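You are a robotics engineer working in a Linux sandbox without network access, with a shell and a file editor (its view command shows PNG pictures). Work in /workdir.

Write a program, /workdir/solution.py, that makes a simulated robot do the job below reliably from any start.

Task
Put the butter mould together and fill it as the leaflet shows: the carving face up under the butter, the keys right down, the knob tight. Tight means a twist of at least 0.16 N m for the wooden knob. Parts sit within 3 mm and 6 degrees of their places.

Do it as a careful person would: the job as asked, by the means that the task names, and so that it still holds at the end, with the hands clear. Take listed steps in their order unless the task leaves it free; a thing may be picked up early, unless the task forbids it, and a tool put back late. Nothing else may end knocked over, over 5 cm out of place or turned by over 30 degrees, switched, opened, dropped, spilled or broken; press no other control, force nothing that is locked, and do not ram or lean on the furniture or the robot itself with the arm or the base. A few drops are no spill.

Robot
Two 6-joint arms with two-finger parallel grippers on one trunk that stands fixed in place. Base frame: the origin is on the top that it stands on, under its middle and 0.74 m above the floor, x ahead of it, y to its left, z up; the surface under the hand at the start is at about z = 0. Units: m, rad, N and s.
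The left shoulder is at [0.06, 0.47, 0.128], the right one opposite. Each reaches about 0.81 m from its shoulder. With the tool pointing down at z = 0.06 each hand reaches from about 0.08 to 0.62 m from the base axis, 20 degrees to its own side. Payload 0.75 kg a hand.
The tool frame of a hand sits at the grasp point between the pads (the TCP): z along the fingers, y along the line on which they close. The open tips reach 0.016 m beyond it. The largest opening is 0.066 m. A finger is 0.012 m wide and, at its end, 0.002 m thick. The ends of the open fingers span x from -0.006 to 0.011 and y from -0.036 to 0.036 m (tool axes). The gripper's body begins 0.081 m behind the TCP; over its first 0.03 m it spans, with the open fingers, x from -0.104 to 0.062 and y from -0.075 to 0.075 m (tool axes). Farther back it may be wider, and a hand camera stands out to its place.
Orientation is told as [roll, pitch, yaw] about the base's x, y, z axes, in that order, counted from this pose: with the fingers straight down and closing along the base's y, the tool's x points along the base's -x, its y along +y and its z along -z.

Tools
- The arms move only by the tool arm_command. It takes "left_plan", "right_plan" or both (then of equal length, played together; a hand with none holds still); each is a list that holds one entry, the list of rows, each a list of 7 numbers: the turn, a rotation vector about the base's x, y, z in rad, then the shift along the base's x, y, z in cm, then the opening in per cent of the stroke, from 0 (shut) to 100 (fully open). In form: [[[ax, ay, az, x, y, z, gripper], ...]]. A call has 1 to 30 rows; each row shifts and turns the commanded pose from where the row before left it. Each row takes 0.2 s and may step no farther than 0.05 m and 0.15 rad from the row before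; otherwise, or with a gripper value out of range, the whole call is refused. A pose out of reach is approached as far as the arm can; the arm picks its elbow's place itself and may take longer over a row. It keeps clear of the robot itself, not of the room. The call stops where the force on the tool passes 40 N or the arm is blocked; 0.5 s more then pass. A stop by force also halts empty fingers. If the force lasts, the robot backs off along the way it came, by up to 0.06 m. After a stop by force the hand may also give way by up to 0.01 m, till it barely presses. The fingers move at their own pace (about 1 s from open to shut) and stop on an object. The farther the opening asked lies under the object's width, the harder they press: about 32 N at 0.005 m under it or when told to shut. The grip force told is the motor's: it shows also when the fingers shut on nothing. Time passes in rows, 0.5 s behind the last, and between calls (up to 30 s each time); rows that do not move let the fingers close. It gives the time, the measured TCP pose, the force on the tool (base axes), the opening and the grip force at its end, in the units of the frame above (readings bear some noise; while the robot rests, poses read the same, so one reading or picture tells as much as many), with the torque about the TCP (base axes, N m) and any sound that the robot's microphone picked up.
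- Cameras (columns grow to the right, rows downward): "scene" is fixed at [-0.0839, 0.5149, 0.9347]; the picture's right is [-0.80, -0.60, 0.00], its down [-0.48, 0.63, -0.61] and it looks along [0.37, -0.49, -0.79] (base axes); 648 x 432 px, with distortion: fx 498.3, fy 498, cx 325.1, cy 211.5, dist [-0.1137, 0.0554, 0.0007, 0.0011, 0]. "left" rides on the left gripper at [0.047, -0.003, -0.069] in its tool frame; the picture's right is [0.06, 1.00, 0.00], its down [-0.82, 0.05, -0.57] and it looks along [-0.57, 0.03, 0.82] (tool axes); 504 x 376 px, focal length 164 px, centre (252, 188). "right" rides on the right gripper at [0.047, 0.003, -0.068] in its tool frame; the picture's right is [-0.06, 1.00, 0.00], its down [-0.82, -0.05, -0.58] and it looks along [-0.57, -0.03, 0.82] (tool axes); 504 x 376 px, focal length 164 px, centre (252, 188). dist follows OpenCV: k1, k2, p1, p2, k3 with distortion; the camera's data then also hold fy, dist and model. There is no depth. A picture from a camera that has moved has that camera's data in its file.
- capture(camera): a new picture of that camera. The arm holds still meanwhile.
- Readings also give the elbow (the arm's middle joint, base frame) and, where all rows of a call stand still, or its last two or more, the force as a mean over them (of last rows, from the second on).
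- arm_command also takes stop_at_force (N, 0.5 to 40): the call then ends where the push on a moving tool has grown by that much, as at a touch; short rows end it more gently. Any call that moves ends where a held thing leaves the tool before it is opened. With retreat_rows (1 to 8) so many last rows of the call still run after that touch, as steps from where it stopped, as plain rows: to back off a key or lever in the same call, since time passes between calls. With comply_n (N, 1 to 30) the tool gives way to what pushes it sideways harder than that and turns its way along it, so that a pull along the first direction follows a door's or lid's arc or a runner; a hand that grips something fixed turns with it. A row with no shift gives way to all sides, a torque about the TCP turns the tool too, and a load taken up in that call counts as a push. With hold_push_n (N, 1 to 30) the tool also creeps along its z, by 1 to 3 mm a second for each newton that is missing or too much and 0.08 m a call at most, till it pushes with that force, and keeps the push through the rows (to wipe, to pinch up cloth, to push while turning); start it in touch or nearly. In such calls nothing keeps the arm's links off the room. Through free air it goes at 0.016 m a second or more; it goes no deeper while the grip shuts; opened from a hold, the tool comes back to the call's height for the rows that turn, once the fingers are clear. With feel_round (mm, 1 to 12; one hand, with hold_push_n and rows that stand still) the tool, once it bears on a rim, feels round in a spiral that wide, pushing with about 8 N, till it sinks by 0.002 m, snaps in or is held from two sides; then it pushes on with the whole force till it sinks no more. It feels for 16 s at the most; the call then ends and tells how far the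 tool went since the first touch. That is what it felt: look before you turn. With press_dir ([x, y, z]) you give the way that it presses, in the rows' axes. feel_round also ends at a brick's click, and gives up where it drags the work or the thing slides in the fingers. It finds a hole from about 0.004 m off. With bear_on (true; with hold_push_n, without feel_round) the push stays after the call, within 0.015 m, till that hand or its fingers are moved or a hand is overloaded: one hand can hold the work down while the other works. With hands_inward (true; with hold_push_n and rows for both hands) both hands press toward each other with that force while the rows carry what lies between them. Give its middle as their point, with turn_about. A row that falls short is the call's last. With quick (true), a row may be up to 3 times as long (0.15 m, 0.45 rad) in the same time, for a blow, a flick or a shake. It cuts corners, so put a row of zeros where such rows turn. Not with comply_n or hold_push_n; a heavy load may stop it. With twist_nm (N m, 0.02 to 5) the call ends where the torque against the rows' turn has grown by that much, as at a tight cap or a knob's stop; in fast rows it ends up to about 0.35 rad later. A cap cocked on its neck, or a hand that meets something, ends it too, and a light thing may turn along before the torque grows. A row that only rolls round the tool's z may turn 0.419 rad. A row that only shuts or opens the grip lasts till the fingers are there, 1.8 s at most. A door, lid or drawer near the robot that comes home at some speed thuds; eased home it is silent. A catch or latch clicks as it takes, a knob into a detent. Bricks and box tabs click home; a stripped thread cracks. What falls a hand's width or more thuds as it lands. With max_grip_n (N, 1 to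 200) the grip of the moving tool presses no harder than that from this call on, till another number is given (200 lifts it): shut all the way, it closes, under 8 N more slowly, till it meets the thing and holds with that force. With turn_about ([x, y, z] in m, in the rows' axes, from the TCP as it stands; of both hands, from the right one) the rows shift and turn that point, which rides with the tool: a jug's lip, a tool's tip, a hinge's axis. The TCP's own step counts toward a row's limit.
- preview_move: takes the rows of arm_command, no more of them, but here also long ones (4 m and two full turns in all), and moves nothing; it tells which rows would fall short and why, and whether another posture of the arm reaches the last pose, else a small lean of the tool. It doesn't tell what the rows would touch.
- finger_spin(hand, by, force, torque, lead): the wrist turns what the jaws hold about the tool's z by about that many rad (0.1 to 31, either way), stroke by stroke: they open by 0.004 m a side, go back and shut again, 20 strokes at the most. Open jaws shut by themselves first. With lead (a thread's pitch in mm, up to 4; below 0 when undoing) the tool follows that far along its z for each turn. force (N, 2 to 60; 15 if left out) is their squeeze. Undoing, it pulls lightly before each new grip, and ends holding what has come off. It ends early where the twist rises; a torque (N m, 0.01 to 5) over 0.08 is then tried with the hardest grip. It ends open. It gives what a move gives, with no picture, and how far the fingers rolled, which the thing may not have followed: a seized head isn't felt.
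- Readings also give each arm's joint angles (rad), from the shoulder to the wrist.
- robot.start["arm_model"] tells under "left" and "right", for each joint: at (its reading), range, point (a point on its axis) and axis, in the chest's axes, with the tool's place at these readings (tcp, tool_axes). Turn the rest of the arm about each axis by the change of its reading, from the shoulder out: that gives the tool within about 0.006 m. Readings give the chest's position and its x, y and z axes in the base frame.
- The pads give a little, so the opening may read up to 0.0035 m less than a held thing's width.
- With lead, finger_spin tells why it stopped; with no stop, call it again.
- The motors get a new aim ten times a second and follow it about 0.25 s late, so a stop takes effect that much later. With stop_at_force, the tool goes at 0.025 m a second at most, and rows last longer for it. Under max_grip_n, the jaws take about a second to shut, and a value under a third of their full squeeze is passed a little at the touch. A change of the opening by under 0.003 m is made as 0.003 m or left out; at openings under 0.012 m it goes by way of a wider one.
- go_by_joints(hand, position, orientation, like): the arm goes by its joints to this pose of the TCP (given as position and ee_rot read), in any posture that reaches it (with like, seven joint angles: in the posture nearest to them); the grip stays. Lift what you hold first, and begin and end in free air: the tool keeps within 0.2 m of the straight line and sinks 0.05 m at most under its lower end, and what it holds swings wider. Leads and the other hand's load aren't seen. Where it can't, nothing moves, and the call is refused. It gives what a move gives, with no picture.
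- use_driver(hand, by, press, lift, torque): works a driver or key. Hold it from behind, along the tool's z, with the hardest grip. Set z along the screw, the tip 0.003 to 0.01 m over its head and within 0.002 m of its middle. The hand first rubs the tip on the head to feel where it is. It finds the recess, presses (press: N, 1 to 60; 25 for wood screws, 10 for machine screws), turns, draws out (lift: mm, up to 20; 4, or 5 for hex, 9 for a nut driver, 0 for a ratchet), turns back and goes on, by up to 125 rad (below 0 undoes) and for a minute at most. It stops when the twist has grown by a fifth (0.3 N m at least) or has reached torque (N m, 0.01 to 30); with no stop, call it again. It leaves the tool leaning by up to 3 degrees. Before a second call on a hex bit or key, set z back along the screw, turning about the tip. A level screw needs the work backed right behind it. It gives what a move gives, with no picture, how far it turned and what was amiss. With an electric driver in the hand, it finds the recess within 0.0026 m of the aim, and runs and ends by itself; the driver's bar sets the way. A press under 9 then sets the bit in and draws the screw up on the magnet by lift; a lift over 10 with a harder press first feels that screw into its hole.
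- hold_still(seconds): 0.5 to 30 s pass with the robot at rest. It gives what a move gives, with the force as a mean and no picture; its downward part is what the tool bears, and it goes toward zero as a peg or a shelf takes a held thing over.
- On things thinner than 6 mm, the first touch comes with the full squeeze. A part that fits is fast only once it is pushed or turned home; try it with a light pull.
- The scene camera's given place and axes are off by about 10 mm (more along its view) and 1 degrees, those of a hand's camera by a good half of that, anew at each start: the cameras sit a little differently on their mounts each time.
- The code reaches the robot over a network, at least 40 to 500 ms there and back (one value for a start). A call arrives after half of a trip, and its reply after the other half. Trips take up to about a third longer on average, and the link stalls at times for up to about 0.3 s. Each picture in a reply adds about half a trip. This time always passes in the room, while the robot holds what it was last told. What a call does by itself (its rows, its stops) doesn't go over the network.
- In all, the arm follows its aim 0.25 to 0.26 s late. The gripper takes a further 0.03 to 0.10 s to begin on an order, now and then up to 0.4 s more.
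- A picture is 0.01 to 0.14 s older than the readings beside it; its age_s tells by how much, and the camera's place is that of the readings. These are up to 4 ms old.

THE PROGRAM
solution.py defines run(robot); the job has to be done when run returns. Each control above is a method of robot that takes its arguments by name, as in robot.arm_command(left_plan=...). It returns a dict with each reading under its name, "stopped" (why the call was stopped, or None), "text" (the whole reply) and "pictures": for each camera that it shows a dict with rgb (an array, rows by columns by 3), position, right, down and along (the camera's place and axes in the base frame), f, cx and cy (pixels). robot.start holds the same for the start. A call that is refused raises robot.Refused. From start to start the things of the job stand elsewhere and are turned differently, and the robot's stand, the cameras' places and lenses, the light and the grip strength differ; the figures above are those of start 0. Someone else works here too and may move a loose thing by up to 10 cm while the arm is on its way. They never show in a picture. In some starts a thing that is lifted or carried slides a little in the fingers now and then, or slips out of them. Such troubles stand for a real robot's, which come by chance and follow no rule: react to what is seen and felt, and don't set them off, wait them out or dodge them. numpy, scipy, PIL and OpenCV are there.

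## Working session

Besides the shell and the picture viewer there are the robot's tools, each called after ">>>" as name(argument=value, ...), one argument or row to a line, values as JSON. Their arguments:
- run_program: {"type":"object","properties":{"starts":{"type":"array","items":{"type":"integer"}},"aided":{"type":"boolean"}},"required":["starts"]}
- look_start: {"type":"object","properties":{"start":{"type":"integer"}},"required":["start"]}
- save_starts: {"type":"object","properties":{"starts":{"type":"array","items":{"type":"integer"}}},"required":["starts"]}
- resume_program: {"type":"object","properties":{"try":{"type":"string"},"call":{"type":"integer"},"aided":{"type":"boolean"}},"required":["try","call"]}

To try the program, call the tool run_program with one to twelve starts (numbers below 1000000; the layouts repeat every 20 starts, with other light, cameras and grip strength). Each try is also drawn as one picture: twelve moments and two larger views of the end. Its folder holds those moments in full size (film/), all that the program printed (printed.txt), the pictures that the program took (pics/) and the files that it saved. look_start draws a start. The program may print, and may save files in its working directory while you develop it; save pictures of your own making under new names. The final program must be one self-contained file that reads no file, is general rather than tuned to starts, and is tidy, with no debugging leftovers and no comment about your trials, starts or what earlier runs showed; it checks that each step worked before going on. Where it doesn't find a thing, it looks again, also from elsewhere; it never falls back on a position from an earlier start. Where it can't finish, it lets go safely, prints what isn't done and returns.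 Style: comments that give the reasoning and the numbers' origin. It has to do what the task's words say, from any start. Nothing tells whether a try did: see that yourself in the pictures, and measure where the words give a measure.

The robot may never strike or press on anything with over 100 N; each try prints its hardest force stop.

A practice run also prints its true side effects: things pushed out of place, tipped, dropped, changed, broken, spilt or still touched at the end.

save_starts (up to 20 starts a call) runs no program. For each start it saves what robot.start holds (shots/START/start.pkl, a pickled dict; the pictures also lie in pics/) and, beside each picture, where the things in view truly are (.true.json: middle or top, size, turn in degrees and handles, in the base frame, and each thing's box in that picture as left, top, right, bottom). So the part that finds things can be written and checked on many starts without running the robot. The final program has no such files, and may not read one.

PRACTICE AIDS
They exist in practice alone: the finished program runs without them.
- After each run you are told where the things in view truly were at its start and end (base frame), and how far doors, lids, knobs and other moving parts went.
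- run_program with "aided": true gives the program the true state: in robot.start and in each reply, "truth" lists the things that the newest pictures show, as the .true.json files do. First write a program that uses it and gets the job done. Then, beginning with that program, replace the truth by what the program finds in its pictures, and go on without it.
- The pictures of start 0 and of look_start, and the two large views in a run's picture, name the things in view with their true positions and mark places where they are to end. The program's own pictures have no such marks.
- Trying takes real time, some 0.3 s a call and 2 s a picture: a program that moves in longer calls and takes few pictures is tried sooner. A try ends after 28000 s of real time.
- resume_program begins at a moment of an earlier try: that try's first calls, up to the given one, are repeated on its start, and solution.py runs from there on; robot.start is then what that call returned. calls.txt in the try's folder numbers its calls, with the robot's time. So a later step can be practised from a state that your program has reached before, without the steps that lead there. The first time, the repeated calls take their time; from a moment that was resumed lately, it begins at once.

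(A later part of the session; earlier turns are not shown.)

>>> run_program(
  starts=[159,166,167,174,175,176,178,179,180,189],
  aided=true,
)

```text
start 159: the program ran to its end; ended at 1867 s after 987 calls; force stops 0; side effects: none; picture: runs/058_start159/film.png
truly, at the start (base frame, m): mould plinth middle [0.335, -0.085, 0.011], turned -90.0 degrees; end board middle [0.302, 0.15, 0.045], turned -90.0 degrees; side board middle [0.262, 0.28, 0.041], turned -90.0 degrees; end board middle [0.297, 0.376, 0.045], turned -175.0 degrees; side board middle [0.347, 0.28, 0.041], turned -90.0 degrees; walnut key middle [0.25, -0.255, 0.046], turned -90.0 degrees; walnut key middle [0.25, -0.315, 0.046], turned -90.0 degrees; walnut key middle [0.25, -0.375, 0.046], turned -90.0 degrees; walnut key middle [0.25, -0.435, 0.046], turned -90.0 degrees; carved block middle [0.505, 0.196, 0.016], turned 136.0 degrees; butter block middle [0.365, -0.295, 0.029], turned -90.0 degrees; presser plate middle [0.508, -0.456, 0.032], turned -131.0 degrees; wooden knob middle [0.472, -0.36, 0.027], turned -90.0 degrees; butter board middle [0.362, -0.38, 0.016], turned -90.0 degrees; butter mould leaflet middle [0.635, -0.085, 0.133], turned -90.0 degrees; mould board middle [0.362, 0.21, 0.011], turned -90.0 degrees
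truly, at the end (base frame, m): mould plinth middle [0.331, -0.073, 0.011], turned -88.0 degrees; end board middle [0.329, -0.015, 0.049], turned -89.0 degrees; side board middle [0.366, -0.073, 0.053], turned -89.0 degrees; end board middle [0.332, -0.133, 0.049], turned 91.0 degrees; side board middle [0.297, -0.075, 0.053], turned -89.0 degrees; walnut key middle [0.38, -0.013, 0.066], turned -89.0 degrees; walnut key middle [0.279, -0.016, 0.066], turned 91.0 degrees; walnut key middle [0.383, -0.132, 0.066], turned -89.0 degrees; walnut key middle [0.282, -0.134, 0.066], turned 90.0 degrees; carved block middle [0.331, -0.074, 0.028], turned 92.0 degrees; butter block middle [0.329, -0.074, 0.053], turned -88.0 degrees; presser plate middle [0.331, -0.074, 0.094], turned -90.0 degrees; wooden knob middle [0.331, -0.074, 0.121], turned 159.0 degrees; butter board middle [0.362, -0.38, 0.016], turned -90.0 degrees; mould board middle [0.361, 0.215, 0.011], turned -90.0 degrees
Trouble: the side board does not go in.
Trouble: the side board does not go in.
Trouble: the side board does not go in.
Trouble: the right arm was stopped in row 8 (right hand): the held thing left the tool; the commanded pose is now the measured one.
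The mould is together and filled, and the knob is tight.
0:survey@0 1:end@43 2:end@84 3:carved@116 4:side@144 ! 5:review@290 6:side@294 ! 7:review@369 8:side@372 9:side@440 ! 10:review@527 11:side@531 12:key@578 13:key@619 14:key@661 15:key@702 16:butter@744 ! 17:search@756 18:review@763 19:butter@765 20:presser@800 21:knob@833 22:end@986 t 1867 cpu 125

start 166: the program ran to its end; ended at 1255 s after 688 calls; force stops 0; side effects: none; picture: runs/058_start166/film.png
truly, at the start (base frame, m): mould plinth middle [0.335, 0.015, 0.011], turned -90.0 degrees; end board middle [0.302, 0.25, 0.045], turned -90.0 degrees; side board middle [0.262, 0.38, 0.041], turned -90.0 degrees; end board middle [0.302, 0.18, 0.045], turned -90.0 degrees; side board middle [0.347, 0.38, 0.041], turned -90.0 degrees; walnut key middle [0.251, -0.155, 0.046], turned -90.0 degrees; walnut key middle [0.25, -0.215, 0.046], turned -90.0 degrees; walnut key middle [0.25, -0.275, 0.046], turned -90.0 degrees; walnut key middle [0.25, -0.335, 0.046], turned -90.0 degrees; carved block middle [0.506, 0.388, 0.016], turned -148.0 degrees; butter block middle [0.428, -0.164, 0.029], turned -71.0 degrees; presser plate middle [0.502, -0.345, 0.032], turned 24.0 degrees; wooden knob middle [0.472, -0.26, 0.027], turned -90.0 degrees; mould board middle [0.362, 0.31, 0.011], turned -90.0 degrees; butter board middle [0.362, -0.28, 0.016], turned -90.0 degrees; butter mould leaflet middle [0.635, 0.015, 0.133], turned -90.0 degrees
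truly, at the end (base frame, m): mould plinth middle [0.335, 0.015, 0.011], turned -90.0 degrees; end board middle [0.334, -0.044, 0.049], turned -90.0 degrees; side board middle [0.369, 0.014, 0.053], turned -91.0 degrees; end board middle [0.335, 0.074, 0.049], turned -91.0 degrees; side board middle [0.3, 0.015, 0.053], turned -91.0 degrees; walnut key middle [0.385, 0.073, 0.066], turned -91.0 degrees; walnut key middle [0.285, 0.074, 0.066], turned 89.0 degrees; walnut key middle [0.384, -0.045, 0.066], turned -90.0 degrees; walnut key middle [0.284, -0.044, 0.066], turned 90.0 degrees; presser plate middle [0.334, 0.014, 0.094], turned 89.0 degrees; wooden knob middle [0.334, 0.014, 0.121], turned 19.0 degrees; mould board middle [0.362, 0.31, 0.011], turned -90.0 degrees; butter board middle [0.362, -0.28, 0.016], turned -90.0 degrees
The mould is together and filled, and the knob is tight.
0:survey@0 1:end@43 2:end@76 3:carved@108 4:side@137 5:side@208 6:key@266 7:key@308 8:key@350 9:key@390 10:butter@432 11:presser@479 12:knob@513 13:end@687 t 1255 cpu 107

start 167: the program ran to its end; ended at 1495 s after 761 calls; force stops 0; side effects: none; picture: runs/058_start167/film.png
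truly, at the start (base frame, m): mould plinth middle [0.335, -0.085, 0.011], turned -90.0 degrees; end board middle [0.302, 0.15, 0.045], turned -90.0 degrees; side board middle [0.262, 0.28, 0.041], turned -90.0 degrees; end board middle [0.302, 0.08, 0.045], turned -90.0 degrees; side board middle [0.347, 0.28, 0.041], turned -90.0 degrees; walnut key middle [0.251, -0.255, 0.046], turned -90.0 degrees; walnut key middle [0.25, -0.315, 0.046], turned -90.0 degrees; walnut key middle [0.25, -0.375, 0.046], turned -90.0 degrees; walnut key middle [0.25, -0.435, 0.046], turned -90.0 degrees; carved block middle [0.45, 0.304, 0.016], turned 81.0 degrees; butter block middle [0.344, -0.247, 0.029], turned -18.0 degrees; presser plate middle [0.374, -0.519, 0.032], turned -103.0 degrees; wooden knob middle [0.396, -0.359, 0.027], turned 143.0 degrees; mould board middle [0.362, 0.21, 0.011], turned -90.0 degrees; butter board middle [0.362, -0.38, 0.016], turned -90.0 degrees; butter mould leaflet middle [0.635, -0.085, 0.133], turned -90.0 degrees
truly, at the end (base frame, m): mould plinth middle [0.341, -0.08, 0.011], turned -87.0 degrees; end board middle [0.344, -0.138, 0.049], turned -87.0 degrees; side board middle [0.376, -0.077, 0.053], turned -87.0 degrees; end board middle [0.338, -0.02, 0.049], turned -87.0 degrees; side board middle [0.306, -0.08, 0.053], turned -87.0 degrees; walnut key middle [0.389, -0.017, 0.066], turned -87.0 degrees; walnut key middle [0.288, -0.022, 0.066], turned 93.0 degrees; walnut key middle [0.395, -0.135, 0.066], turned -87.0 degrees; walnut key middle [0.294, -0.14, 0.066], turned 93.0 degrees; carved block middle [0.342, -0.079, 0.028], turned -87.0 degrees; butter block middle [0.34, -0.078, 0.053], turned -85.0 degrees;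 presser plate middle [0.341, -0.078, 0.094], turned -89.0 degrees; wooden knob middle [0.341, -0.078, 0.121], turned -129.0 degrees; butter board middle [0.362, -0.38, 0.016], turned -90.0 degrees; mould board middle [0.362, 0.21, 0.011], turned -90.0 degrees
Trouble: the left arm was stopped in row 6 (left hand): the held thing left the tool; the commanded pose is now the measured one.
Trouble: the right arm was stopped in row 22 (right hand): the held thing left the tool; the commanded pose is now the measured one.
The mould is together and filled, and the knob is tight.
0:survey@0 1:end@43 2:end@75 ! 3:search@87 4:review@94 5:end@96 6:carved@127 7:side@157 8:side@261 9:key@323 10:key@365 11:key@407 12:key@448 13:butter@491 14:presser@539 15:knob@571 ! 16:search@612 17:review@626 18:knob@628 19:end@760 t 1495 cpu 106

start 174: the program ran to its end; ended at 1301 s after 711 calls; force stops 0; side effects: none; picture: runs/058_start174/film.png
truly, at the start (base frame, m): mould plinth middle [0.335, -0.085, 0.011], turned -90.0 degrees; end board middle [0.302, 0.15, 0.045], turned -90.0 degrees; side board middle [0.262, 0.28, 0.041], turned -90.0 degrees; end board middle [0.213, 0.063, 0.045], turned -86.0 degrees; side board middle [0.347, 0.28, 0.041], turned -90.0 degrees; walnut key middle [0.251, -0.255, 0.046], turned -90.0 degrees; walnut key middle [0.25, -0.315, 0.046], turned -90.0 degrees; walnut key middle [0.25, -0.375, 0.046], turned -90.0 degrees; walnut key middle [0.25, -0.435, 0.046], turned -90.0 degrees; carved block middle [0.452, 0.179, 0.016], turned -149.0 degrees; butter block middle [0.386, -0.299, 0.029], turned 28.0 degrees; presser plate middle [0.467, -0.463, 0.032], turned -109.0 degrees; wooden knob middle [0.472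, -0.36, 0.027], turned -90.0 degrees; mould board middle [0.362, 0.21, 0.011], turned -90.0 degrees; butter board middle [0.362, -0.38, 0.016], turned -90.0 degrees; butter mould leaflet middle [0.635, -0.085, 0.133], turned -90.0 degrees
truly, at the end (base frame, m): mould plinth middle [0.335, -0.085, 0.011], turned -90.0 degrees; end board middle [0.336, -0.025, 0.049], turned -90.0 degrees; side board middle [0.37, -0.084, 0.053], turned -90.0 degrees; end board middle [0.335, -0.143, 0.049], turned -90.0 degrees; side board middle [0.3, -0.084, 0.053], turned -90.0 degrees; walnut key middle [0.386, -0.025, 0.066], turned -91.0 degrees; walnut key middle [0.285, -0.024, 0.066], turned 90.0 degrees; walnut key middle [0.385, -0.143, 0.066], turned -90.0 degrees; walnut key middle [0.284, -0.143, 0.066], turned 90.0 degrees; carved block middle [0.335, -0.084, 0.028], turned -90.0 degrees; butter block middle [0.336, -0.084, 0.053], turned 89.0 degrees; presser plate middle [0.335, -0.084, 0.094], turned -92.0 degrees; wooden knob middle [0.335, -0.084, 0.121], turned -11.0 degrees; butter board middle [0.362, -0.38, 0.016], turned -90.0 degrees; mould board middle [0.361, 0.21, 0.011], turned -90.0 degrees
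Trouble: the carved block is not where it was.
The mould is together and filled, and the knob is tight.
0:survey@0 1:end@43 2:end@76 3:carved@108 ! 4:search@116 5:review@123 6:carved@125 7:side@154 8:side@209 9:key@273 10:key@315 11:key@357 12:key@398 13:butter@457 14:presser@518 15:knob@551 16:end@710 t 1301 cpu 101

start 175: the program ran to its end; ended at 1482 s after 763 calls; force stops 0; side effects: none; picture: runs/058_start175/film.png
truly, at the start (base frame, m): mould plinth middle [0.335, 0.065, 0.011], turned -90.0 degrees; end board middle [0.302, 0.3, 0.045], turned -90.0 degrees; side board middle [0.262, 0.43, 0.041], turned -90.0 degrees; end board middle [0.302, 0.23, 0.045], turned -90.0 degrees; side board middle [0.347, 0.43, 0.041], turned -90.0 degrees; walnut key middle [0.251, -0.105, 0.046], turned -90.0 degrees; walnut key middle [0.25, -0.165, 0.046], turned -90.0 degrees; walnut key middle [0.25, -0.225, 0.046], turned -90.0 degrees; walnut key middle [0.25, -0.285, 0.046], turned -90.0 degrees; carved block middle [0.499, 0.428, 0.016], turned -57.0 degrees; butter block middle [0.393, -0.087, 0.029], turned 180.0 degrees; presser plate middle [0.328, -0.394, 0.032], turned -164.0 degrees; wooden knob middle [0.442, -0.22, 0.027], turned -108.0 degrees; butter board middle [0.362, -0.23, 0.016], turned -90.0 degrees; mould board middle [0.362, 0.36, 0.011], turned -90.0 degrees; butter mould leaflet middle [0.638, 0.076, 0.133], turned -90.0 degrees
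truly, at the end (base frame, m): mould plinth middle [0.336, 0.064, 0.011], turned -90.0 degrees; end board middle [0.335, 0.005, 0.049], turned -91.0 degrees; side board middle [0.301, 0.065, 0.053], turned -91.0 degrees; end board middle [0.336, 0.123, 0.049], turned -90.0 degrees; side board middle [0.37, 0.064, 0.053], turned -91.0 degrees; walnut key middle [0.286, 0.124, 0.066], turned 89.0 degrees; walnut key middle [0.386, 0.005, 0.066], turned -91.0 degrees; walnut key middle [0.386, 0.123, 0.066], turned -91.0 degrees; walnut key middle [0.285, 0.006, 0.066], turned 89.0 degrees; presser plate middle [0.335, 0.064, 0.094], turned -91.0 degrees; wooden knob middle [0.335, 0.064, 0.121], turned 53.0 degrees; mould board middle [0.362, 0.36, 0.011], turned -90.0 degrees; butter board middle [0.362, -0.23, 0.016], turned -90.0 degrees
Trouble: the left arm was stopped in row 8 (left hand): the held thing left the tool; the commanded pose is now the measured one.
Trouble: the right arm cannot reach [0.34 0.06 0.11].
Trouble: the right arm was stopped in row 6 (right hand): the held thing left the tool; the commanded pose is now the measured one.
The mould is together and filled, and the knob is tight.
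0:survey@0 1:end@43 2:end@84 3:carved@116 4:side@146 ! 5:search@158 6:review@165 7:side@167 8:side@231 9:key@286 10:key@334 11:key@376 12:key@417 13:butter@458 ! 14:review@485 15:butter@488 16:presser@538 ! 17:search@551 18:review@558 19:presser@560 20:knob@593 21:end@762 t 1482 cpu 119

start 176: the program ran to its end; ended at 1553 s after 710 calls; force stops 0; side effects: none; picture: runs/058_start176/film.png
truly, at the start (base frame, m): mould plinth middle [0.335, 0.065, 0.011], turned -90.0 degrees; end board middle [0.302, 0.3, 0.045], turned -90.0 degrees; side board middle [0.262, 0.43, 0.041], turned -90.0 degrees; end board middle [0.302, 0.23, 0.045], turned -90.0 degrees; side board middle [0.347, 0.43, 0.041], turned -90.0 degrees; walnut key middle [0.251, -0.105, 0.046], turned -90.0 degrees; walnut key middle [0.25, -0.165, 0.046], turned -90.0 degrees; walnut key middle [0.25, -0.225, 0.046], turned -90.0 degrees; walnut key middle [0.25, -0.285, 0.046], turned -90.0 degrees; carved block middle [0.486, 0.485, 0.016], turned -4.0 degrees; butter block middle [0.355, -0.134, 0.029], turned 77.0 degrees; presser plate middle [0.404, -0.332, 0.032], turned 173.0 degrees; wooden knob middle [0.472, -0.21, 0.027], turned -90.0 degrees; butter board middle [0.362, -0.23, 0.016], turned -90.0 degrees; butter mould leaflet middle [0.635, 0.065, 0.133], turned -90.0 degrees; mould board middle [0.362, 0.36, 0.011], turned -90.0 degrees
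truly, at the end (base frame, m): mould plinth middle [0.335, 0.064, 0.011], turned -90.0 degrees; end board middle [0.334, 0.005, 0.049], turned -91.0 degrees; side board middle [0.369, 0.063, 0.053], turned -91.0 degrees; end board middle [0.335, 0.123, 0.049], turned -90.0 degrees; side board middle [0.3, 0.064, 0.053], turned -91.0 degrees; walnut key middle [0.285, 0.123, 0.066], turned 90.0 degrees; walnut key middle [0.384, 0.005, 0.066], turned -91.0 degrees; walnut key middle [0.385, 0.123, 0.066], turned -90.0 degrees; walnut key middle [0.284, 0.006, 0.066], turned 89.0 degrees; presser plate middle [0.335, 0.063, 0.094], turned -92.0 degrees; wooden knob middle [0.335, 0.063, 0.121], turned 94.0 degrees; mould board middle [0.362, 0.36, 0.011], turned -90.0 degrees; butter board middle [0.362, -0.23, 0.016], turned -90.0 degrees
The mould is together and filled, and the knob is tight.
0:survey@0 1:end@43 2:end@76 3:carved@108 4:side@137 5:side@192 6:key@247 7:key@289 8:key@331 9:key@388 10:butter@430 11:presser@477 12:knob@508 13:end@709 t 1553 cpu 109

start 178: the program ran to its end; ended at 1273 s after 713 calls; force stops 0; side effects: none; picture: runs/058_start178/film.png
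truly, at the start (base frame, m): mould plinth middle [0.335, 0.015, 0.011], turned -90.0 degrees; end board middle [0.302, 0.25, 0.045], turned -90.0 degrees; side board middle [0.262, 0.38, 0.041], turned -90.0 degrees; end board middle [0.302, 0.18, 0.045], turned -90.0 degrees; side board middle [0.347, 0.38, 0.041], turned -90.0 degrees; walnut key middle [0.251, -0.155, 0.046], turned -90.0 degrees; walnut key middle [0.25, -0.215, 0.046], turned -90.0 degrees; walnut key middle [0.25, -0.275, 0.046], turned -90.0 degrees; walnut key middle [0.25, -0.335, 0.046], turned -90.0 degrees; carved block middle [0.49, 0.342, 0.016], turned 102.0 degrees; butter block middle [0.425, -0.164, 0.029], turned -2.0 degrees; presser plate middle [0.401, -0.341, 0.032], turned -94.0 degrees; wooden knob middle [0.472, -0.26, 0.027], turned -90.0 degrees; mould board middle [0.362, 0.31, 0.011], turned -90.0 degrees; butter board middle [0.362, -0.28, 0.016], turned -90.0 degrees; butter mould leaflet middle [0.635, 0.015, 0.133], turned -90.0 degrees
truly, at the end (base frame, m): mould plinth middle [0.335, 0.015, 0.011], turned -90.0 degrees; end board middle [0.335, -0.045, 0.049], turned -90.0 degrees; side board middle [0.37, 0.014, 0.053], turned -90.0 degrees; end board middle [0.335, 0.073, 0.049], turned -90.0 degrees; side board middle [0.3, 0.014, 0.053], turned -91.0 degrees; walnut key middle [0.386, 0.073, 0.066], turned -90.0 degrees; walnut key middle [0.285, 0.073, 0.066], turned 90.0 degrees; walnut key middle [0.385, -0.045, 0.066], turned -90.0 degrees; walnut key middle [0.284, -0.045, 0.066], turned 89.0 degrees; presser plate middle [0.334, 0.013, 0.094], turned -91.0 degrees; wooden knob middle [0.334, 0.013, 0.121], turned 93.0 degrees; mould board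 middle [0.363, 0.31, 0.011], turned -90.0 degrees; butter board middle [0.362, -0.28, 0.016], turned -90.0 degrees
The mould is together and filled, and the knob is tight.
0:survey@0 1:end@43 2:end@84 3:carved@116 4:side@145 5:side@209 6:key@267 7:key@309 8:key@351 9:key@392 10:butter@434 11:presser@469 12:knob@503 13:end@712 t 1273 cpu 112

start 179: the program ran to its end; ended at 1629 s after 735 calls; force stops 0; side effects: none; picture: runs/058_start179/film.png
truly, at the start (base frame, m): mould plinth middle [0.335, -0.085, 0.011], turned -90.0 degrees; end board middle [0.302, 0.15, 0.045], turned -90.0 degrees; side board middle [0.262, 0.28, 0.041], turned -90.0 degrees; end board middle [0.297, 0.376, 0.045], turned -175.0 degrees; side board middle [0.347, 0.28, 0.041], turned -90.0 degrees; walnut key middle [0.25, -0.255, 0.046], turned -90.0 degrees; walnut key middle [0.25, -0.315, 0.046], turned -90.0 degrees; walnut key middle [0.25, -0.375, 0.046], turned -90.0 degrees; walnut key middle [0.25, -0.435, 0.046], turned -90.0 degrees; carved block middle [0.505, 0.196, 0.016], turned 136.0 degrees; butter block middle [0.365, -0.295, 0.029], turned -90.0 degrees; presser plate middle [0.508, -0.456, 0.032], turned -131.0 degrees; wooden knob middle [0.472, -0.36, 0.027], turned -90.0 degrees; mould board middle [0.362, 0.21, 0.011], turned -90.0 degrees; butter board middle [0.362, -0.38, 0.016], turned -90.0 degrees; butter mould leaflet middle [0.635, -0.085, 0.133], turned -90.0 degrees
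truly, at the end (base frame, m): mould plinth middle [0.331, -0.077, 0.011], turned -89.0 degrees; end board middle [0.331, -0.018, 0.049], turned -90.0 degrees; side board middle [0.366, -0.076, 0.053], turned -90.0 degrees; end board middle [0.332, -0.136, 0.049], turned 90.0 degrees; side board middle [0.296, -0.077, 0.053], turned -89.0 degrees; walnut key middle [0.381, -0.017, 0.066], turned -90.0 degrees; walnut key middle [0.28, -0.017, 0.066], turned 91.0 degrees; walnut key middle [0.281, -0.136, 0.066], turned 91.0 degrees; carved block middle [0.332, -0.077, 0.028], turned 91.0 degrees; butter block middle [0.332, -0.075, 0.053], turned -90.0 degrees; presser plate middle [0.332, -0.076, 0.094], turned -91.0 degrees; wooden knob middle [0.332, -0.076, 0.121], turned -139.0 degrees; butter board middle [0.362, -0.38, 0.016], turned -90.0 degrees; mould board middle [0.362, 0.21, 0.011], turned -90.0 degrees
Trouble: the left arm was stopped in row 6 (left hand): the held thing left the tool; the commanded pose is now the measured one.
The mould is together and filled, and the knob is tight.
0:survey@0 1:end@43 ! 2:search@56 3:end@63 4:end@95 5:carved@127 6:side@155 7:side@230 8:key@285 9:key@327 10:key@369 11:key@410 12:butter@452 13:presser@487 14:knob@522 15:end@734 t 1629 cpu 107

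start 180: the program ran to its end; ended at 1600 s after 768 calls; force stops 0; side effects: none; picture: runs/058_start180/film.png
truly, at the start (base frame, m): mould plinth middle [0.335, -0.085, 0.011], turned -90.0 degrees; end board middle [0.302, 0.15, 0.045], turned -90.0 degrees; side board middle [0.262, 0.28, 0.041], turned -90.0 degrees; end board middle [0.157, 0.078, 0.035], turned -81.0 degrees; side board middle [0.347, 0.28, 0.041], turned -90.0 degrees; walnut key middle [0.25, -0.255, 0.046], turned -90.0 degrees; walnut key middle [0.25, -0.315, 0.046], turned -90.0 degrees; walnut key middle [0.25, -0.375, 0.046], turned -90.0 degrees; walnut key middle [0.25, -0.435, 0.046], turned -90.0 degrees; carved block middle [0.497, 0.34, 0.016], turned -54.0 degrees; butter block middle [0.365, -0.295, 0.029], turned -90.0 degrees; presser plate middle [0.462, -0.497, 0.032], turned -163.0 degrees; wooden knob middle [0.472, -0.36, 0.027], turned -90.0 degrees; mould board middle [0.362, 0.21, 0.011], turned -90.0 degrees; butter board middle [0.362, -0.38, 0.016], turned -90.0 degrees; butter mould leaflet middle [0.638, -0.063, 0.133], turned -90.0 degrees
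truly, at the end (base frame, m): mould plinth middle [0.336, -0.086, 0.011], turned -90.0 degrees; end board middle [0.335, -0.145, 0.049], turned -91.0 degrees; side board middle [0.371, -0.086, 0.053], turned -91.0 degrees; end board middle [0.336, -0.027, 0.049], turned -91.0 degrees; side board middle [0.301, -0.085, 0.053], turned -91.0 degrees; walnut key middle [0.387, -0.027, 0.066], turned -91.0 degrees; walnut key middle [0.286, -0.025, 0.066], turned 89.0 degrees; walnut key middle [0.386, -0.145, 0.066], turned -91.0 degrees; walnut key middle [0.285, -0.144, 0.066], turned 89.0 degrees; carved block middle [0.336, -0.086, 0.028], turned 90.0 degrees; butter block middle [0.335, -0.086, 0.053], turned -91.0 degrees; presser plate middle [0.336, -0.085, 0.094], turned -92.0 degrees; wooden knob middle [0.336, -0.085, 0.121], turned 153.0 degrees; butter board middle [0.361, -0.38, 0.016], turned -90.0 degrees; mould board middle [0.362, 0.21, 0.011], turned -90.0 degrees
Trouble: the left arm was stopped in row 6 (left hand): the held thing left the tool; the commanded pose is now the measured one.
Trouble: the left arm was stopped in row 6 (left hand): the held thing left the tool; the commanded pose is now the measured one.
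Trouble: the right arm was stopped in row 15 (right hand): the held thing left the tool; the commanded pose is now the measured one.
The mould is together and filled, and the knob is tight.
0:survey@0 1:end@43 ! 2:search@56 3:end@63 4:end@112 5:carved@152 6:side@183 7:side@249 ! 8:search@261 9:review@268 10:side@270 11:key@325 12:key@366 13:key@408 14:key@449 15:butter@491 16:presser@527 ! 17:search@540 18:review@547 19:presser@549 20:knob@583 21:end@767 t 1600 cpu 108

start 189: the program ran to its end; ended at 1638 s after 825 calls; force stops 0; side effects: none; picture: runs/058_start189/film.png
truly, at the start (base frame, m): mould plinth middle [0.335, -0.085, 0.011], turned -90.0 degrees; end board middle [0.302, 0.15, 0.045], turned -90.0 degrees; side board middle [0.262, 0.28, 0.041], turned -90.0 degrees; side board middle [0.347, 0.28, 0.041], turned -90.0 degrees; walnut key middle [0.251, -0.255, 0.046], turned -90.0 degrees; walnut key middle [0.25, -0.315, 0.046], turned -90.0 degrees; walnut key middle [0.25, -0.375, 0.046], turned -90.0 degrees; walnut key middle [0.25, -0.435, 0.046], turned -90.0 degrees; carved block middle [0.455, 0.205, 0.016], turned -96.0 degrees; butter block middle [0.464, -0.269, 0.029], turned 92.0 degrees; presser plate middle [0.328, -0.543, 0.032], turned -115.0 degrees; wooden knob middle [0.386, -0.362, 0.027], turned 60.0 degrees; mould board middle [0.362, 0.21, 0.011], turned -90.0 degrees; butter board middle [0.362, -0.38, 0.016], turned -90.0 degrees; butter mould leaflet middle [0.635, -0.085, 0.133], turned -90.0 degrees
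truly, at the end (base frame, m): mould plinth middle [0.337, -0.076, 0.011], turned -90.0 degrees; end board middle [0.338, -0.135, 0.049], turned -90.0 degrees; side board middle [0.373, -0.075, 0.053], turned -90.0 degrees; end board middle [0.337, -0.016, 0.049], turned 90.0 degrees; side board middle [0.302, -0.075, 0.053], turned -90.0 degrees; walnut key middle [0.388, -0.015, 0.066], turned -90.0 degrees; walnut key middle [0.286, -0.016, 0.066], turned 90.0 degrees; walnut key middle [0.389, -0.134, 0.066], turned -90.0 degrees; walnut key middle [0.287, -0.134, 0.066], turned 90.0 degrees; carved block middle [0.338, -0.076, 0.028], turned 90.0 degrees; butter block middle [0.339, -0.074, 0.053], turned 89.0 degrees; presser plate middle [0.338, -0.074, 0.094], turned -91.0 degrees; wooden knob middle [0.338, -0.074, 0.12], turned 171.0 degrees; butter board middle [0.361, -0.38, 0.016], turned -90.0 degrees; mould board middle [0.362, 0.21, 0.011], turned -90.0 degrees
Trouble: the carved block is not where it was.
Trouble: the right arm was stopped in row 24 (right hand): the held thing left the tool; the commanded pose is now the measured one.
The mould is together and filled, and the knob is tight.
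0:survey@0 1:end@43 2:end@84 3:carved@115 ! 4:search@123 5:review@130 6:carved@132 7:side@162 8:side@310 9:key@371 10:key@412 11:key@454 12:key@495 13:butter@537 14:presser@608 15:knob@642 ! 16:search@684 17:review@698 18:knob@700 19:end@824 t 1638 cpu 112
```

```bash
cd /workdir; export OMP_NUM_THREADS=1 OPENBLAS_NUM_THREADS=1; cp old/final_056.py solution.py; python3 - <<'E'
import sys;sys.argv=['','58'];__name__='x';exec(open('/workdir/dev/pk.py').read())
o={}
for p in P: o.setdefault(p['run'][-3:],[]).append((f" | side{p['side']:+.0f} lead{p['lead']:+.0f} " if p['k']==0 and p['stage']==0 else '')+('/ ' if p['k']==0 and p['stage']==1 else '')+('Y' if p['ok'] else 'n'))
for r,v in o.items(): print(r,''.join(v))
E
for d in runs/058_*; do echo "${d: -3}: $(grep -E 'STUD|\] thread' $d/log.txt | sed 's/.*STUD/S/; s/.*thread \([A-Za-z]*\).*/\1/' | tr -s ' ' | tr '\n' ' ' | cut -c1-260)"; done; grep "true.*walnut" runs/058_start179/log.txt | tail -3 | cut -c1-200
```

```text
159  | side+1 lead-1 nnnnnnY/ nnnnnnnn | side+1 lead+1 nnnnnnnn | side+1 lead+1 nnY/ Y | side-1 lead+1 nY/ nnnnnnnn | side-1 lead+1 Y/ Y
166  | side+1 lead+1 Y/ nnY | side-1 lead-1 Y/ Y
167  | side+1 lead-1 Y/ Y | side-1 lead+1 nY/ Y
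174  | side+1 lead+1 Y/ Y | side-1 lead-1 Y/ Y
175  | side+1 lead-1 Y/ Y | side-1 lead+1 Y/ Y
176  | side+1 lead-1 Y/ Y | side-1 lead+1 Y/ Y
178  | side+1 lead-1 Y/ Y | side-1 lead+1 Y/ Y
179  | side+1 lead-1 Y/ nnY | side-1 lead+1 Y/ Y
180  | side+1 lead+1 Y/ nY | side-1 lead+1 Y/ Y
189  | side+1 lead+1 nnnnnnnY/ Y | side-1 lead+1 Y/ Y
159: S [ 0.54 -1.05] is [ 1. -2.] S [ 0.35 -1.2 ] is [ 1. -2.] S [-1.76 -1.33] is [-2. -3.] False True 
166: S [-0.82 -0.04] is [-2. -1.] S [-0.95 -0.06] is [-2. -1.] S [-1.21 1.39] is [-2. 1.] False True 
167: S [ 0.54 -0.2 ] is [ 1. -1.] S [ 0.56 -0.22] is [ 1. -1.] S [1.87 0.45] is [-2. 2.] 
174: S [ 0.07 -0.06] is [ 0. -1.] S [ 0.08 -0.06] is [ 0. -1.] True 
175: S [1.18 0.97] is [2. 1.] S [1.19 0.8 ] is [2. 1.] True 
176: S [-0.43 0.36] is [-1. -1.] S [-0.46 0.28] is [-1. -1.] S [-0.9 -0.01] is [-2. -1.] False True 
178: S [-0.15 0.79] is [0. 0.] S [-0.15 0.96] is [0. 0.] S [-1.11 -1.36] is [-1. -2.] False S [-1.27 -1.43] is [-2. -2.] False True 
179: S [0.68 0.73] is [1. 1.] S [0.71 0.69] is [1. 1.] S [0.68 1.87] is [1. 3.] False S [0.5 1.6] is [1. 2.] False S [0.75 1.84] is [1. 3.] False S [1.54 1.57] is [2. 3.] False S [1.18 1.09] is [2. 2.] False True 
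180: S [1.08 0.25] is [1. 1.] S [0.99 0.13] is [1. 1.] True 
189: S [-0.36 -0.24] is [-1. -1.] S [-0.5 -0.15] is [-1. -1.] S [1.27 1.41] is [2. 2.] 
[446 926s]    true walnut [0.282, -0.137, 0.066] 91.0 2;
[590 1258s]    true walnut [0.381, -0.016, 0.066] -89.0 2; carved [0.331, -0.077, 0.028] 91.0 0;
[622 1339s]    true walnut [0.383, -0.134, 0.066] -89.0 2; presser [0.334, -0.074, 0.094] -89.0 1;
```

```bash
cd /workdir; cmp solution.py old/final_056.py && echo same; wc -l solution.py; diff old/dev_056/g_job.py dev/g_job.py; ls -d 0* | tail -15
```

```text
same
2059 solution.py
430a431,432
>         # Held back by friction, the arm gives way round its shoulder, 0.7 mm farther than it reads.
>         drift = side * hand.sign * Y
437c439
<             return place(*tips[lead][:2] / MM, height, yaw) @ pose(-6 * MM * way - mortises[lead])
---
>             return place(*(tips[lead] / MM - 0.7 * drift)[:2], height, yaw) @ pose(-6 * MM * way - mortises[lead])
441,442c443,444
<         self.enter(lambda depth: facing(0, (depth, depth - 8)), way, [Y], mortises[0])
<         self.enter(lambda depth: facing(1, (7.5 + depth / 3, depth)), way, [Y], mortises[1])
---
>         self.enter(lambda depth: facing(0, (depth, depth - 8)), way, [drift], mortises[0])
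>         self.enter(lambda depth: facing(1, (7.5 + depth / 3, depth)), way, [drift], mortises[1])
562c564
<     def find_stud(self, seat):
---
>     def find_stud(self, views):
566,567c568,569
<         fit(self.views, [boss], {boss: spread([1, 1, 0.3], 0.1)}, 3, hiding)
<         if accord(self.views, [boss], hiding) < 0.4:
---
>         fit(views, [boss], {boss: spread([1, 1, 0.3], 0.1)}, 3, hiding)
>         if accord(views, [boss], hiding) < 0.4:
570c572
<         return shifted(seat, self.on_plinth(boss)[:3, 3] * [1, 1, 0])
---
>         self.stud = shifted(self.stud, (self.on_plinth(boss) - self.stud)[:3, 3] * [1, 1, 0])
599,600c601,602
<         start = pose(yaw=yaw_of(above) + TURN / 2 - hand.sign * q[5])
<         self.stud = self.find_stud(seat) @ start
---
>         self.stud = seat @ pose(yaw=yaw_of(above) + TURN / 2 - hand.sign * q[5])
>         self.find_stud(self.views)
608,609c610
<             self.views.append(self.watch(hand))
<             self.stud = self.find_stud(seat) @ start
---
>             self.find_stud([*self.views, self.watch(hand)])
668a670,671
>         self.bring(self.on_stud(16, -0.3))
>         self.find_stud([self.watch(hand)])  # the strokes may have dragged the presser asidels: cannot access '0*': No such file or directory
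```

```bash
cd /workdir; ls; ls tries | tail -24; sed -n 395,470p dev/g_job.py
```

```text
all.txt
dev
old
pics
runs
shots
solution.py
start0
        self.fetch(END_BOARD, [[lifted(seat, 25), seat]], self.hands)
        self.hover(lambda: lifted(seat, 17))
        self.enter(lambda depth: lifted(seat, 8 - depth), -Z, [X, Y])
        self.settle(seat, 3, 3)
        self.release(seat)

    def lay_block(self, seat):
        """Tilted, the block has 6 mm to spare between the end boards; most goes to the end that passes a rim."""
        def tilted(angle, height, toward_low_end=0):
            middle = place(0, -np.sign(angle) * toward_low_end, height + 49.4 * abs(np.sin(angle * DEG)) + 6)
            return middle @ pose(R=rot(X * angle * DEG)) @ pose(-6 * MM * Z)

        routes = [[tilted(a, 68, -3), tilted(a, 26, 1), tilted(a, 4, 0.7), tilted(a / 2, 3), seat] for a in (-27, 27)]
        route = self.fetch(BLOCK, routes, self.hands)
        self.hover(lambda: route[0])
        for here, T in zip(route, route[1:4]):
            self.allow_for((here - self.held)[:3, 3] * [1, 1, 0])
            if norm(self.bring(T, pace=0.005)) > 5:
                raise Trouble("the carved block does not pass between the end boards")
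            self.watch(self.hand)
        self.bring(lifted(seat, 2.5))
        self.settle(seat, 1, 6)
        self.release(seat)

    def slide_side_board(self, seat):
        """Led in askew, the board takes one tenon first; that end board then yields as it seeks the other.

        It is kept lightly pressed onto the plinth: if it rides 1 mm high, it prises up the end boards.
        """
        side, low = np.sign(seat[0, 3]), -1.5
        way = -side * X
        self.fetch(SIDE_BOARD, [[place(side * 82, 0, 30), place(side * 82, 0, 0), seat]], self.hands)
        hand = self.hand
        camera = seat @ hand.grasp @ hand.mount
        ends = sorted(self.seated(END_BOARD), key=lambda b: abs((b.seat - camera)[1, 3]))
        mortises = [end.seat[1, 3] * Y for end in ends]
        # Held back by friction, the arm gives way round its shoulder, 0.7 mm farther than it reads.
        drift = side * hand.sign * Y

        def facing(lead, depths, height=low):
            """The board's pose so many mm onto each tenon, and in line with the lead one."""
            tips = [apply(self.on_plinth(end), np.array([side * 64, 0, 40]) * MM) + depth * MM * way
                    for end, depth in zip(ends, depths)]
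            yaw = -(tips[0] - tips[1])[0] / (mortises[0] - mortises[1])[1]
            return place(*(tips[lead] / MM - 0.7 * drift)[:2], height, yaw) @ pose(-6 * MM * way - mortises[lead])

        self.hover(lambda: facing(0, (-8, -16), 8))
        self.ground(facing(0, (-8, -16)))
        self.enter(lambda depth: facing(0, (depth, depth - 8)), way, [drift], mortises[0])
        self.enter(lambda depth: facing(1, (7.5 + depth / 3, depth)), way, [drift], mortises[1])
        self.trim = self.trim * X
        hand.grip(0, max_grip_n=10)  # in a light grip the board stays level by itself
        stalls = 0
        while stalls < 6:
            self.ground(self.held)
            # 18 mm at a time, in case the whole mould slides along.
            left = (seat - self.held)[:3, 3] @ way / MM
            depths = np.linspace(-left, min(18 - left, 1), 7 if left > 8 else 4)[1:]
            self.feed(lambda depth: lifted(shifted(seat, depth * MM * way), low), way, depths)
            self.watch(hand)
            before, left = left, (seat - self.held)[:3, 3] @ way / MM
            if left < 1 + 0.2 * stalls:
                return self.release(seat)
            if before - left < 6:  # let go for a moment, the boards drop back from wherever they have jammed
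                stalls += 1
                hand.relax()
                board = hand.hand_off(self.plinth)
                hand.grip(hand.width + 8 * MM)
                hand.move(board.T @ board.planned, pace=0.004)
                hand.take(board, 10)
        raise Trouble("the side board does not slide home")

    def ground(self, T):
        """Presses the load onto the plinth at T: it turns level in the fingers, and its height is known."""
        hand = self.hand
        self.bring(place(*T[:2, 3] / MM, -4, yaw_of(T)))ls: cannot access 'tries': No such file or directory
```

```bash
cd /workdir; sed -n 555,720p dev/g_job.py
```

```text
        """The knob's pose so many mm above its seat, after this much of a stroke."""
        return lifted(self.stud, height - PITCH * turn / (2 * np.pi)) @ pose(yaw=-turn)

    def around(self, height, turn=0.0):
        return self.plinth.T @ self.on_stud(height, turn) @ UPRIGHT

    def stroke(self, height, *turns):
        self.hand.move(*[self.around(height, turn) for turn in np.linspace(*turns, 5)[1:]], pace=0.014)

    def find_stud(self, views):
        """The presser has 2 mm of play. Its edges are easily taken for the mould's, so only its boss is fitted."""
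        presser = self.seated(PRESSER)[0]
        boss, hiding = Body(BOSS, self.plinth.T @ presser.seat), self.others(presser, self.hand.load)
        fit(views, [boss], {boss: spread([1, 1, 0.3], 0.1)}, 3, hiding)
        if accord(views, [boss], hiding) < 0.4:
            self.lose(presser)
            raise Trouble("the presser is not in its seat")
        self.stud = shifted(self.stud, (self.on_plinth(boss) - self.stud)[:3, 3] * [1, 1, 0])

    def stand_up(self, knob):
        """Stands the knob up if it has toppled. From afar it looks much the same however it lies.

        Near the table the tool can tilt only about 50 degrees either way, so a knob that lies on its head
        is first laid on its side.
        """
        for _ in range(5):
            middle = apply(knob.T, KNOB.centre)
            views = self.look_round(self.empty_hands(middle)[0], middle, 0.07, [knob], sink=True)
            self.lose(knob)
            if not self.locate(knob, views, middle, 0.03):
                raise Trouble("the knob is not where it was")
            lean = np.arccos(knob.T[2, 2]) / DEG
            if lean < 30:
                return
            if not (self.relocate(KNOB, 78, range(-134, -121, 2)) if lean > 135 else self.relocate(KNOB)):
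                break
        raise Trouble("the knob cannot be stood up")

    def screw_knob(self, seat):
        """The wrist turns the knob, so a hand must stand upright over the stud: the one that stretches less."""
        knob, grasp = next(b for b in self.bodies if b.shape is KNOB), GRASPS[KNOB]
        routes = [[lifted(seat, z) @ pose(yaw=yaw * DEG) for z in (28, 8)] for yaw in range(0, 360, 30)]
        postures = [(h.solve(self.plinth.T @ T @ UPRIGHT), h, T) for h in self.hands for T, _ in routes]
        if all(q is None for q, _, _ in postures):
            raise Trouble("no hand reaches over the stud")
        q, hand, above = max(postures, key=lambda p: 0 if p[0] is None else p[0][2])
        self.stud = seat @ pose(yaw=yaw_of(above) + TURN / 2 - hand.sign * q[5])
        self.find_stud(self.views)
        if knob.seat is None:
            if not self.left.load and not self.right.load:
                self.stand_up(knob)
            self.fetch(KNOB, routes, [hand], [0])
            # The knob is round, so it may count as turned any way in the fingers.
            knob.local = knob.local @ pose(yaw=-yaw_of(UPRIGHT @ knob.local))
            hand.travel(self.around(36), self.ceiling, sink=False)
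            self.find_stud([*self.views, self.watch(hand)])
            self.hover(lambda: self.on_stud(21))
            # The stud is 11.3 mm long, and the knob slides down to 7 mm before the thread takes.
            self.enter(lambda depth: self.on_stud(11.3 - depth), -Z, [X, Y], needed=2.5, proof=self.takes_thread)
            hand.relax()
            hand.hand_off(self.plinth)
            knob.seat = knob.local = self.on_stud(7, TURN)
            hand.grip(grasp.opening)
            hand.roll(-TURN)
        else:
            self.use(hand)
            hand.opening = grasp.opening
            hand.travel(self.around(40), self.ceiling)
        for _ in range(12):
            self.watch(hand)
            height = (knob.local - seat)[2, 3] / MM
            self.poise(self.around(height))
            # A light grip slips at about 0.15 N m, should the knob get to its seat early.
            hand.grip(0, max_grip_n=12 if height > 1.5 else 30)
            if hand.width < grasp.width - 5 * MM:
                self.lose(knob)
                raise Trouble("the knob is not on the stud")
            if height > 1.5:
                hand.roll(TURN)
            elif self.tighten():
                knob.seat = knob.local = seat
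                hand.grip(grasp.opening)
                hand.back_off()
                return self.review([self.watch(hand)], knob)
            knob.seat = knob.local = self.on_stud(max(height, 1), TURN)
            hand.grip(grasp.opening)
            hand.roll(-TURN)
        raise Trouble("the knob does not get tight")

    def poise(self, T):
        """Brings the open hand to rest at T. Once it grips, any shift of it would drag the loose presser along."""
        hand, trim = self.hand, ORIGIN
        hand.sync()
        for _ in range(5):
            hand.move(shifted(T, trim))
            hand.relax()
            miss = (T - hand.T)[:3, 3]
            if norm(miss[:2]) < 1.3 * MM and abs(miss[2]) < 3 * MM:
                return
            trim = np.clip(trim + 0.4 * miss, -3 * MM, 3 * MM)

    def takes_thread(self):
        """Gives the held knob a stroke, and tells by its place whether the thread has taken.

        It then is 6 mm above its seat. On the stud's top it gets to 8.5 mm, as the butter gives under the
        push. In doubt it is unscrewed with a light pull, or it might lift the presser out of the mould.
        """
        hand = self.hand
        height = 6.5 + (hand.grasp - UPRIGHT)[2, 3] / MM
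        self.stroke(height, 0, TURN)
        self.watch(hand)
        off = (self.held - self.stud)[:3, 3] / MM
        if off[2] < 7.3 and norm(off[:2]) < 3:
            return True
        self.stroke(height + 2.5, TURN, -0.3)
        self.bring(self.on_stud(16, -0.3))
        self.find_stud([self.watch(hand)])  # the strokes may have dragged the presser aside
        return False

    def tighten(self):
        """Turns the knob step by step through one stroke, and tells whether it has got tight.

        On its seat the knob takes 0.7 N m more for each rad. The reading includes 0.04 N m of friction
        in the wrist and has as much noise, so three readings must show 0.26 N m on average.
        """
        turn, twists = 0.0, [0.0] * 3
        while turn < TURN - 0.2:
            step = 0.2 if twists[-1] < 0.12 else 0.04
            turn += step
            self.hand.roll(step)
            twists.append(self.hand.twist)
            # A weak grip may slip sooner, and a little less is still tight.
            if np.mean(twists[-3:]) > 0.26 or (len(twists) > 15 and np.mean(twists[-15:]) > 0.21):
                return True
        return False

    def leave(self):
        """Puts back whatever is still held, and takes both hands away."""
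        with contextlib.suppress(Trouble):
            self.put_back()
        for hand in sorted(self.hands, key=lambda h: h is not self.hand):
            with contextlib.suppress(Trouble):
                self.park(hand)


def run(robot):
    job, troubles = Job(robot), []
    # Each new try begins with backing off and looking. The same trouble five times running is hopeless.
    while len(troubles) < 20 and not (len(troubles) >= 5 and len(set(troubles[-5:])) == 1):
        try:
            if troubles:
                job.recover()
            while job.advance():
                pass
            break
        except Trouble as trouble:
            troubles.append(str(trouble))
            print(f"Trouble: {trouble}.")
    else:
        with contextlib.suppress(Trouble):
            job.recover()
    job.leave()
    missing = [NAMES[shape] for shape, _, _ in job.due()]
    print(f"Not done: {', '.join(missing)}." if missing else "The mould is together and filled, and the knob is tight.")
```

```bash
cd /workdir; ls runs | tail -22; python3 dev/lk.py 058_start167 screw_knob 2>&1 | cut -c1-200 | head -90
```

```text
056_start163
056_start164
057_start159
057_start161
057_start165
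057_start166
057_start167
057_start168
057_start169
057_start170
057_start171
057_start172
058_start159
058_start166
058_start167
058_start174
058_start175
058_start176
058_start178
058_start179
058_start180
058_start189
```

```bash
cd /workdir; cat dev/lk.py; grep -n -i "trouble\|STEP\|==" runs/058_start167/printed.txt | cut -c1-160 | head -60
```

```text
import subprocess,sys,re
# compact log: only load/true/bring essentials
o=subprocess.run(['python3','/workdir/dev/lg.py',*sys.argv[1:],'fine'],capture_output=True,text=True).stdout if 0 else None
import glob
f=glob.glob(f'/workdir/runs/{sys.argv[1]}/log.txt')[0];steps=sys.argv[2].split(',');on=False;out=[]
for l in open(f).read().split('\n'):
    m=re.search(r'===== (\d+)',l)
    if m: on=m.group(1) in steps
    if not on: continue
    l=re.sub(r'\[(\d+) \d+s\]',r'\1',l);l=re.sub(r' +',' ',l).replace('[ ','[').replace(' ]',']')
    if ' true ' not in l: l=re.sub(r"-?\d+\.\d\d+",lambda m:m.group(0) if m.string[m.end():m.end()+3] in (" at"," le"," to") else f"{float(m.group(0)):.1f}",l)
    else: l=re.sub(r'\[(.*?)\]',lambda m:'['+' '.join(str(round(float(x)*1000)) for x in m.group(1).split(','))+']',l)
    if ' left [' in l: l=l[:l.index(' left [')]
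    l=re.sub(r'\.0\b|\.(?=[ \]])','',l).replace('-0 ','0 ').replace('-0]','0]')
    if l.startswith(' load'): l=' '+l.split()[1]+' '+l[l.index('tips'):] if 'load' not in sys.argv else l
    if l.startswith(' ') and l.split()[0] in ('en','si','ke','ca','bu','pr','kn') and not ('parts' in sys.argv or l.split()[0] in sys.argv): continue
    if 'bring' in l: l=re.sub(r' now .*trim',' tr',l).replace('bring miss','b') if 'now' not in sys.argv else l
    if l.startswith(' ') and out and not l.startswith(' File'): out[-1]+=' |'+l
    else: out.append(l)
a=[x for x in sys.argv[3:] if ':' in x]
if 'looks' in sys.argv: out=[l for l in out if ' move ' not in l and ' travel ' not in l and ' b [' not in l]
if a: i,j=a[0].split(':');out=out[int(i) if i else None:int(j) if j else None]
print('\n'.join(l[:260] for l in out))
1:Trouble: the left arm was stopped in row 6 (left hand): the held thing left the tool; the commanded pose is now the measured one.
2:Trouble: the right arm was stopped in row 22 (right hand): the held thing left the tool; the commanded pose is now the measured one.
```

```bash
cd /workdir; grep -n "=====\|Trouble\|TROUBLE" runs/058_start167/log.txt | cut -c1-160 | head -40; grep -n "=====\|Trouble\|TROUBLE" runs/058_start189/log.txt | cut -c1-160 | tail -8
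```

```text
1:[0 0s] ===== 0 survey
31:[43 105s] ===== 1 end board
94:[75 188s] ===== 2 end board
105:[83 204s] TROUBLE the left arm was stopped in row 6 (left hand): the held thing left the tool; the commanded pose is now the measured one
108:[87 210s] ===== 3 search
116:[94 231s] ===== 4 review
121:[96 237s] ===== 5 end board
189:[127 289s] ===== 6 carved block
269:[157 348s] ===== 7 side board
502:[261 498s] ===== 8 side board
649:[323 599s] ===== 9 key
745:[365 673s] ===== 10 key
841:[407 750s] ===== 11 key
938:[448 821s] ===== 12 key
1036:[491 900s] ===== 13 butter
1170:[539 988s] ===== 14 presser
1266:[571 1047s] ===== 15 knob
1341:[609 1146s] TROUBLE the right arm was stopped in row 22 (right hand): the held thing left the tool; the commanded pose is now the measured one
1343:[612 1149s] ===== 16 search
1396:[626 1194s] ===== 17 review
1412:[628 1200s] ===== 18 knob
1670:[760 1489s] ===== 19 end
1124:[537 992s] ===== 13 butter
1309:[608 1123s] ===== 14 presser
1412:[642 1187s] ===== 15 knob
1487:[680 1288s] TROUBLE the right arm was stopped in row 24 (right hand): the held thing left the tool; the commanded pose is now the measured one
1490:[684 1294s] ===== 16 search
1543:[698 1342s] ===== 17 review
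1559:[700 1348s] ===== 18 knob
1810:[824 1632s] ===== 19 end
```

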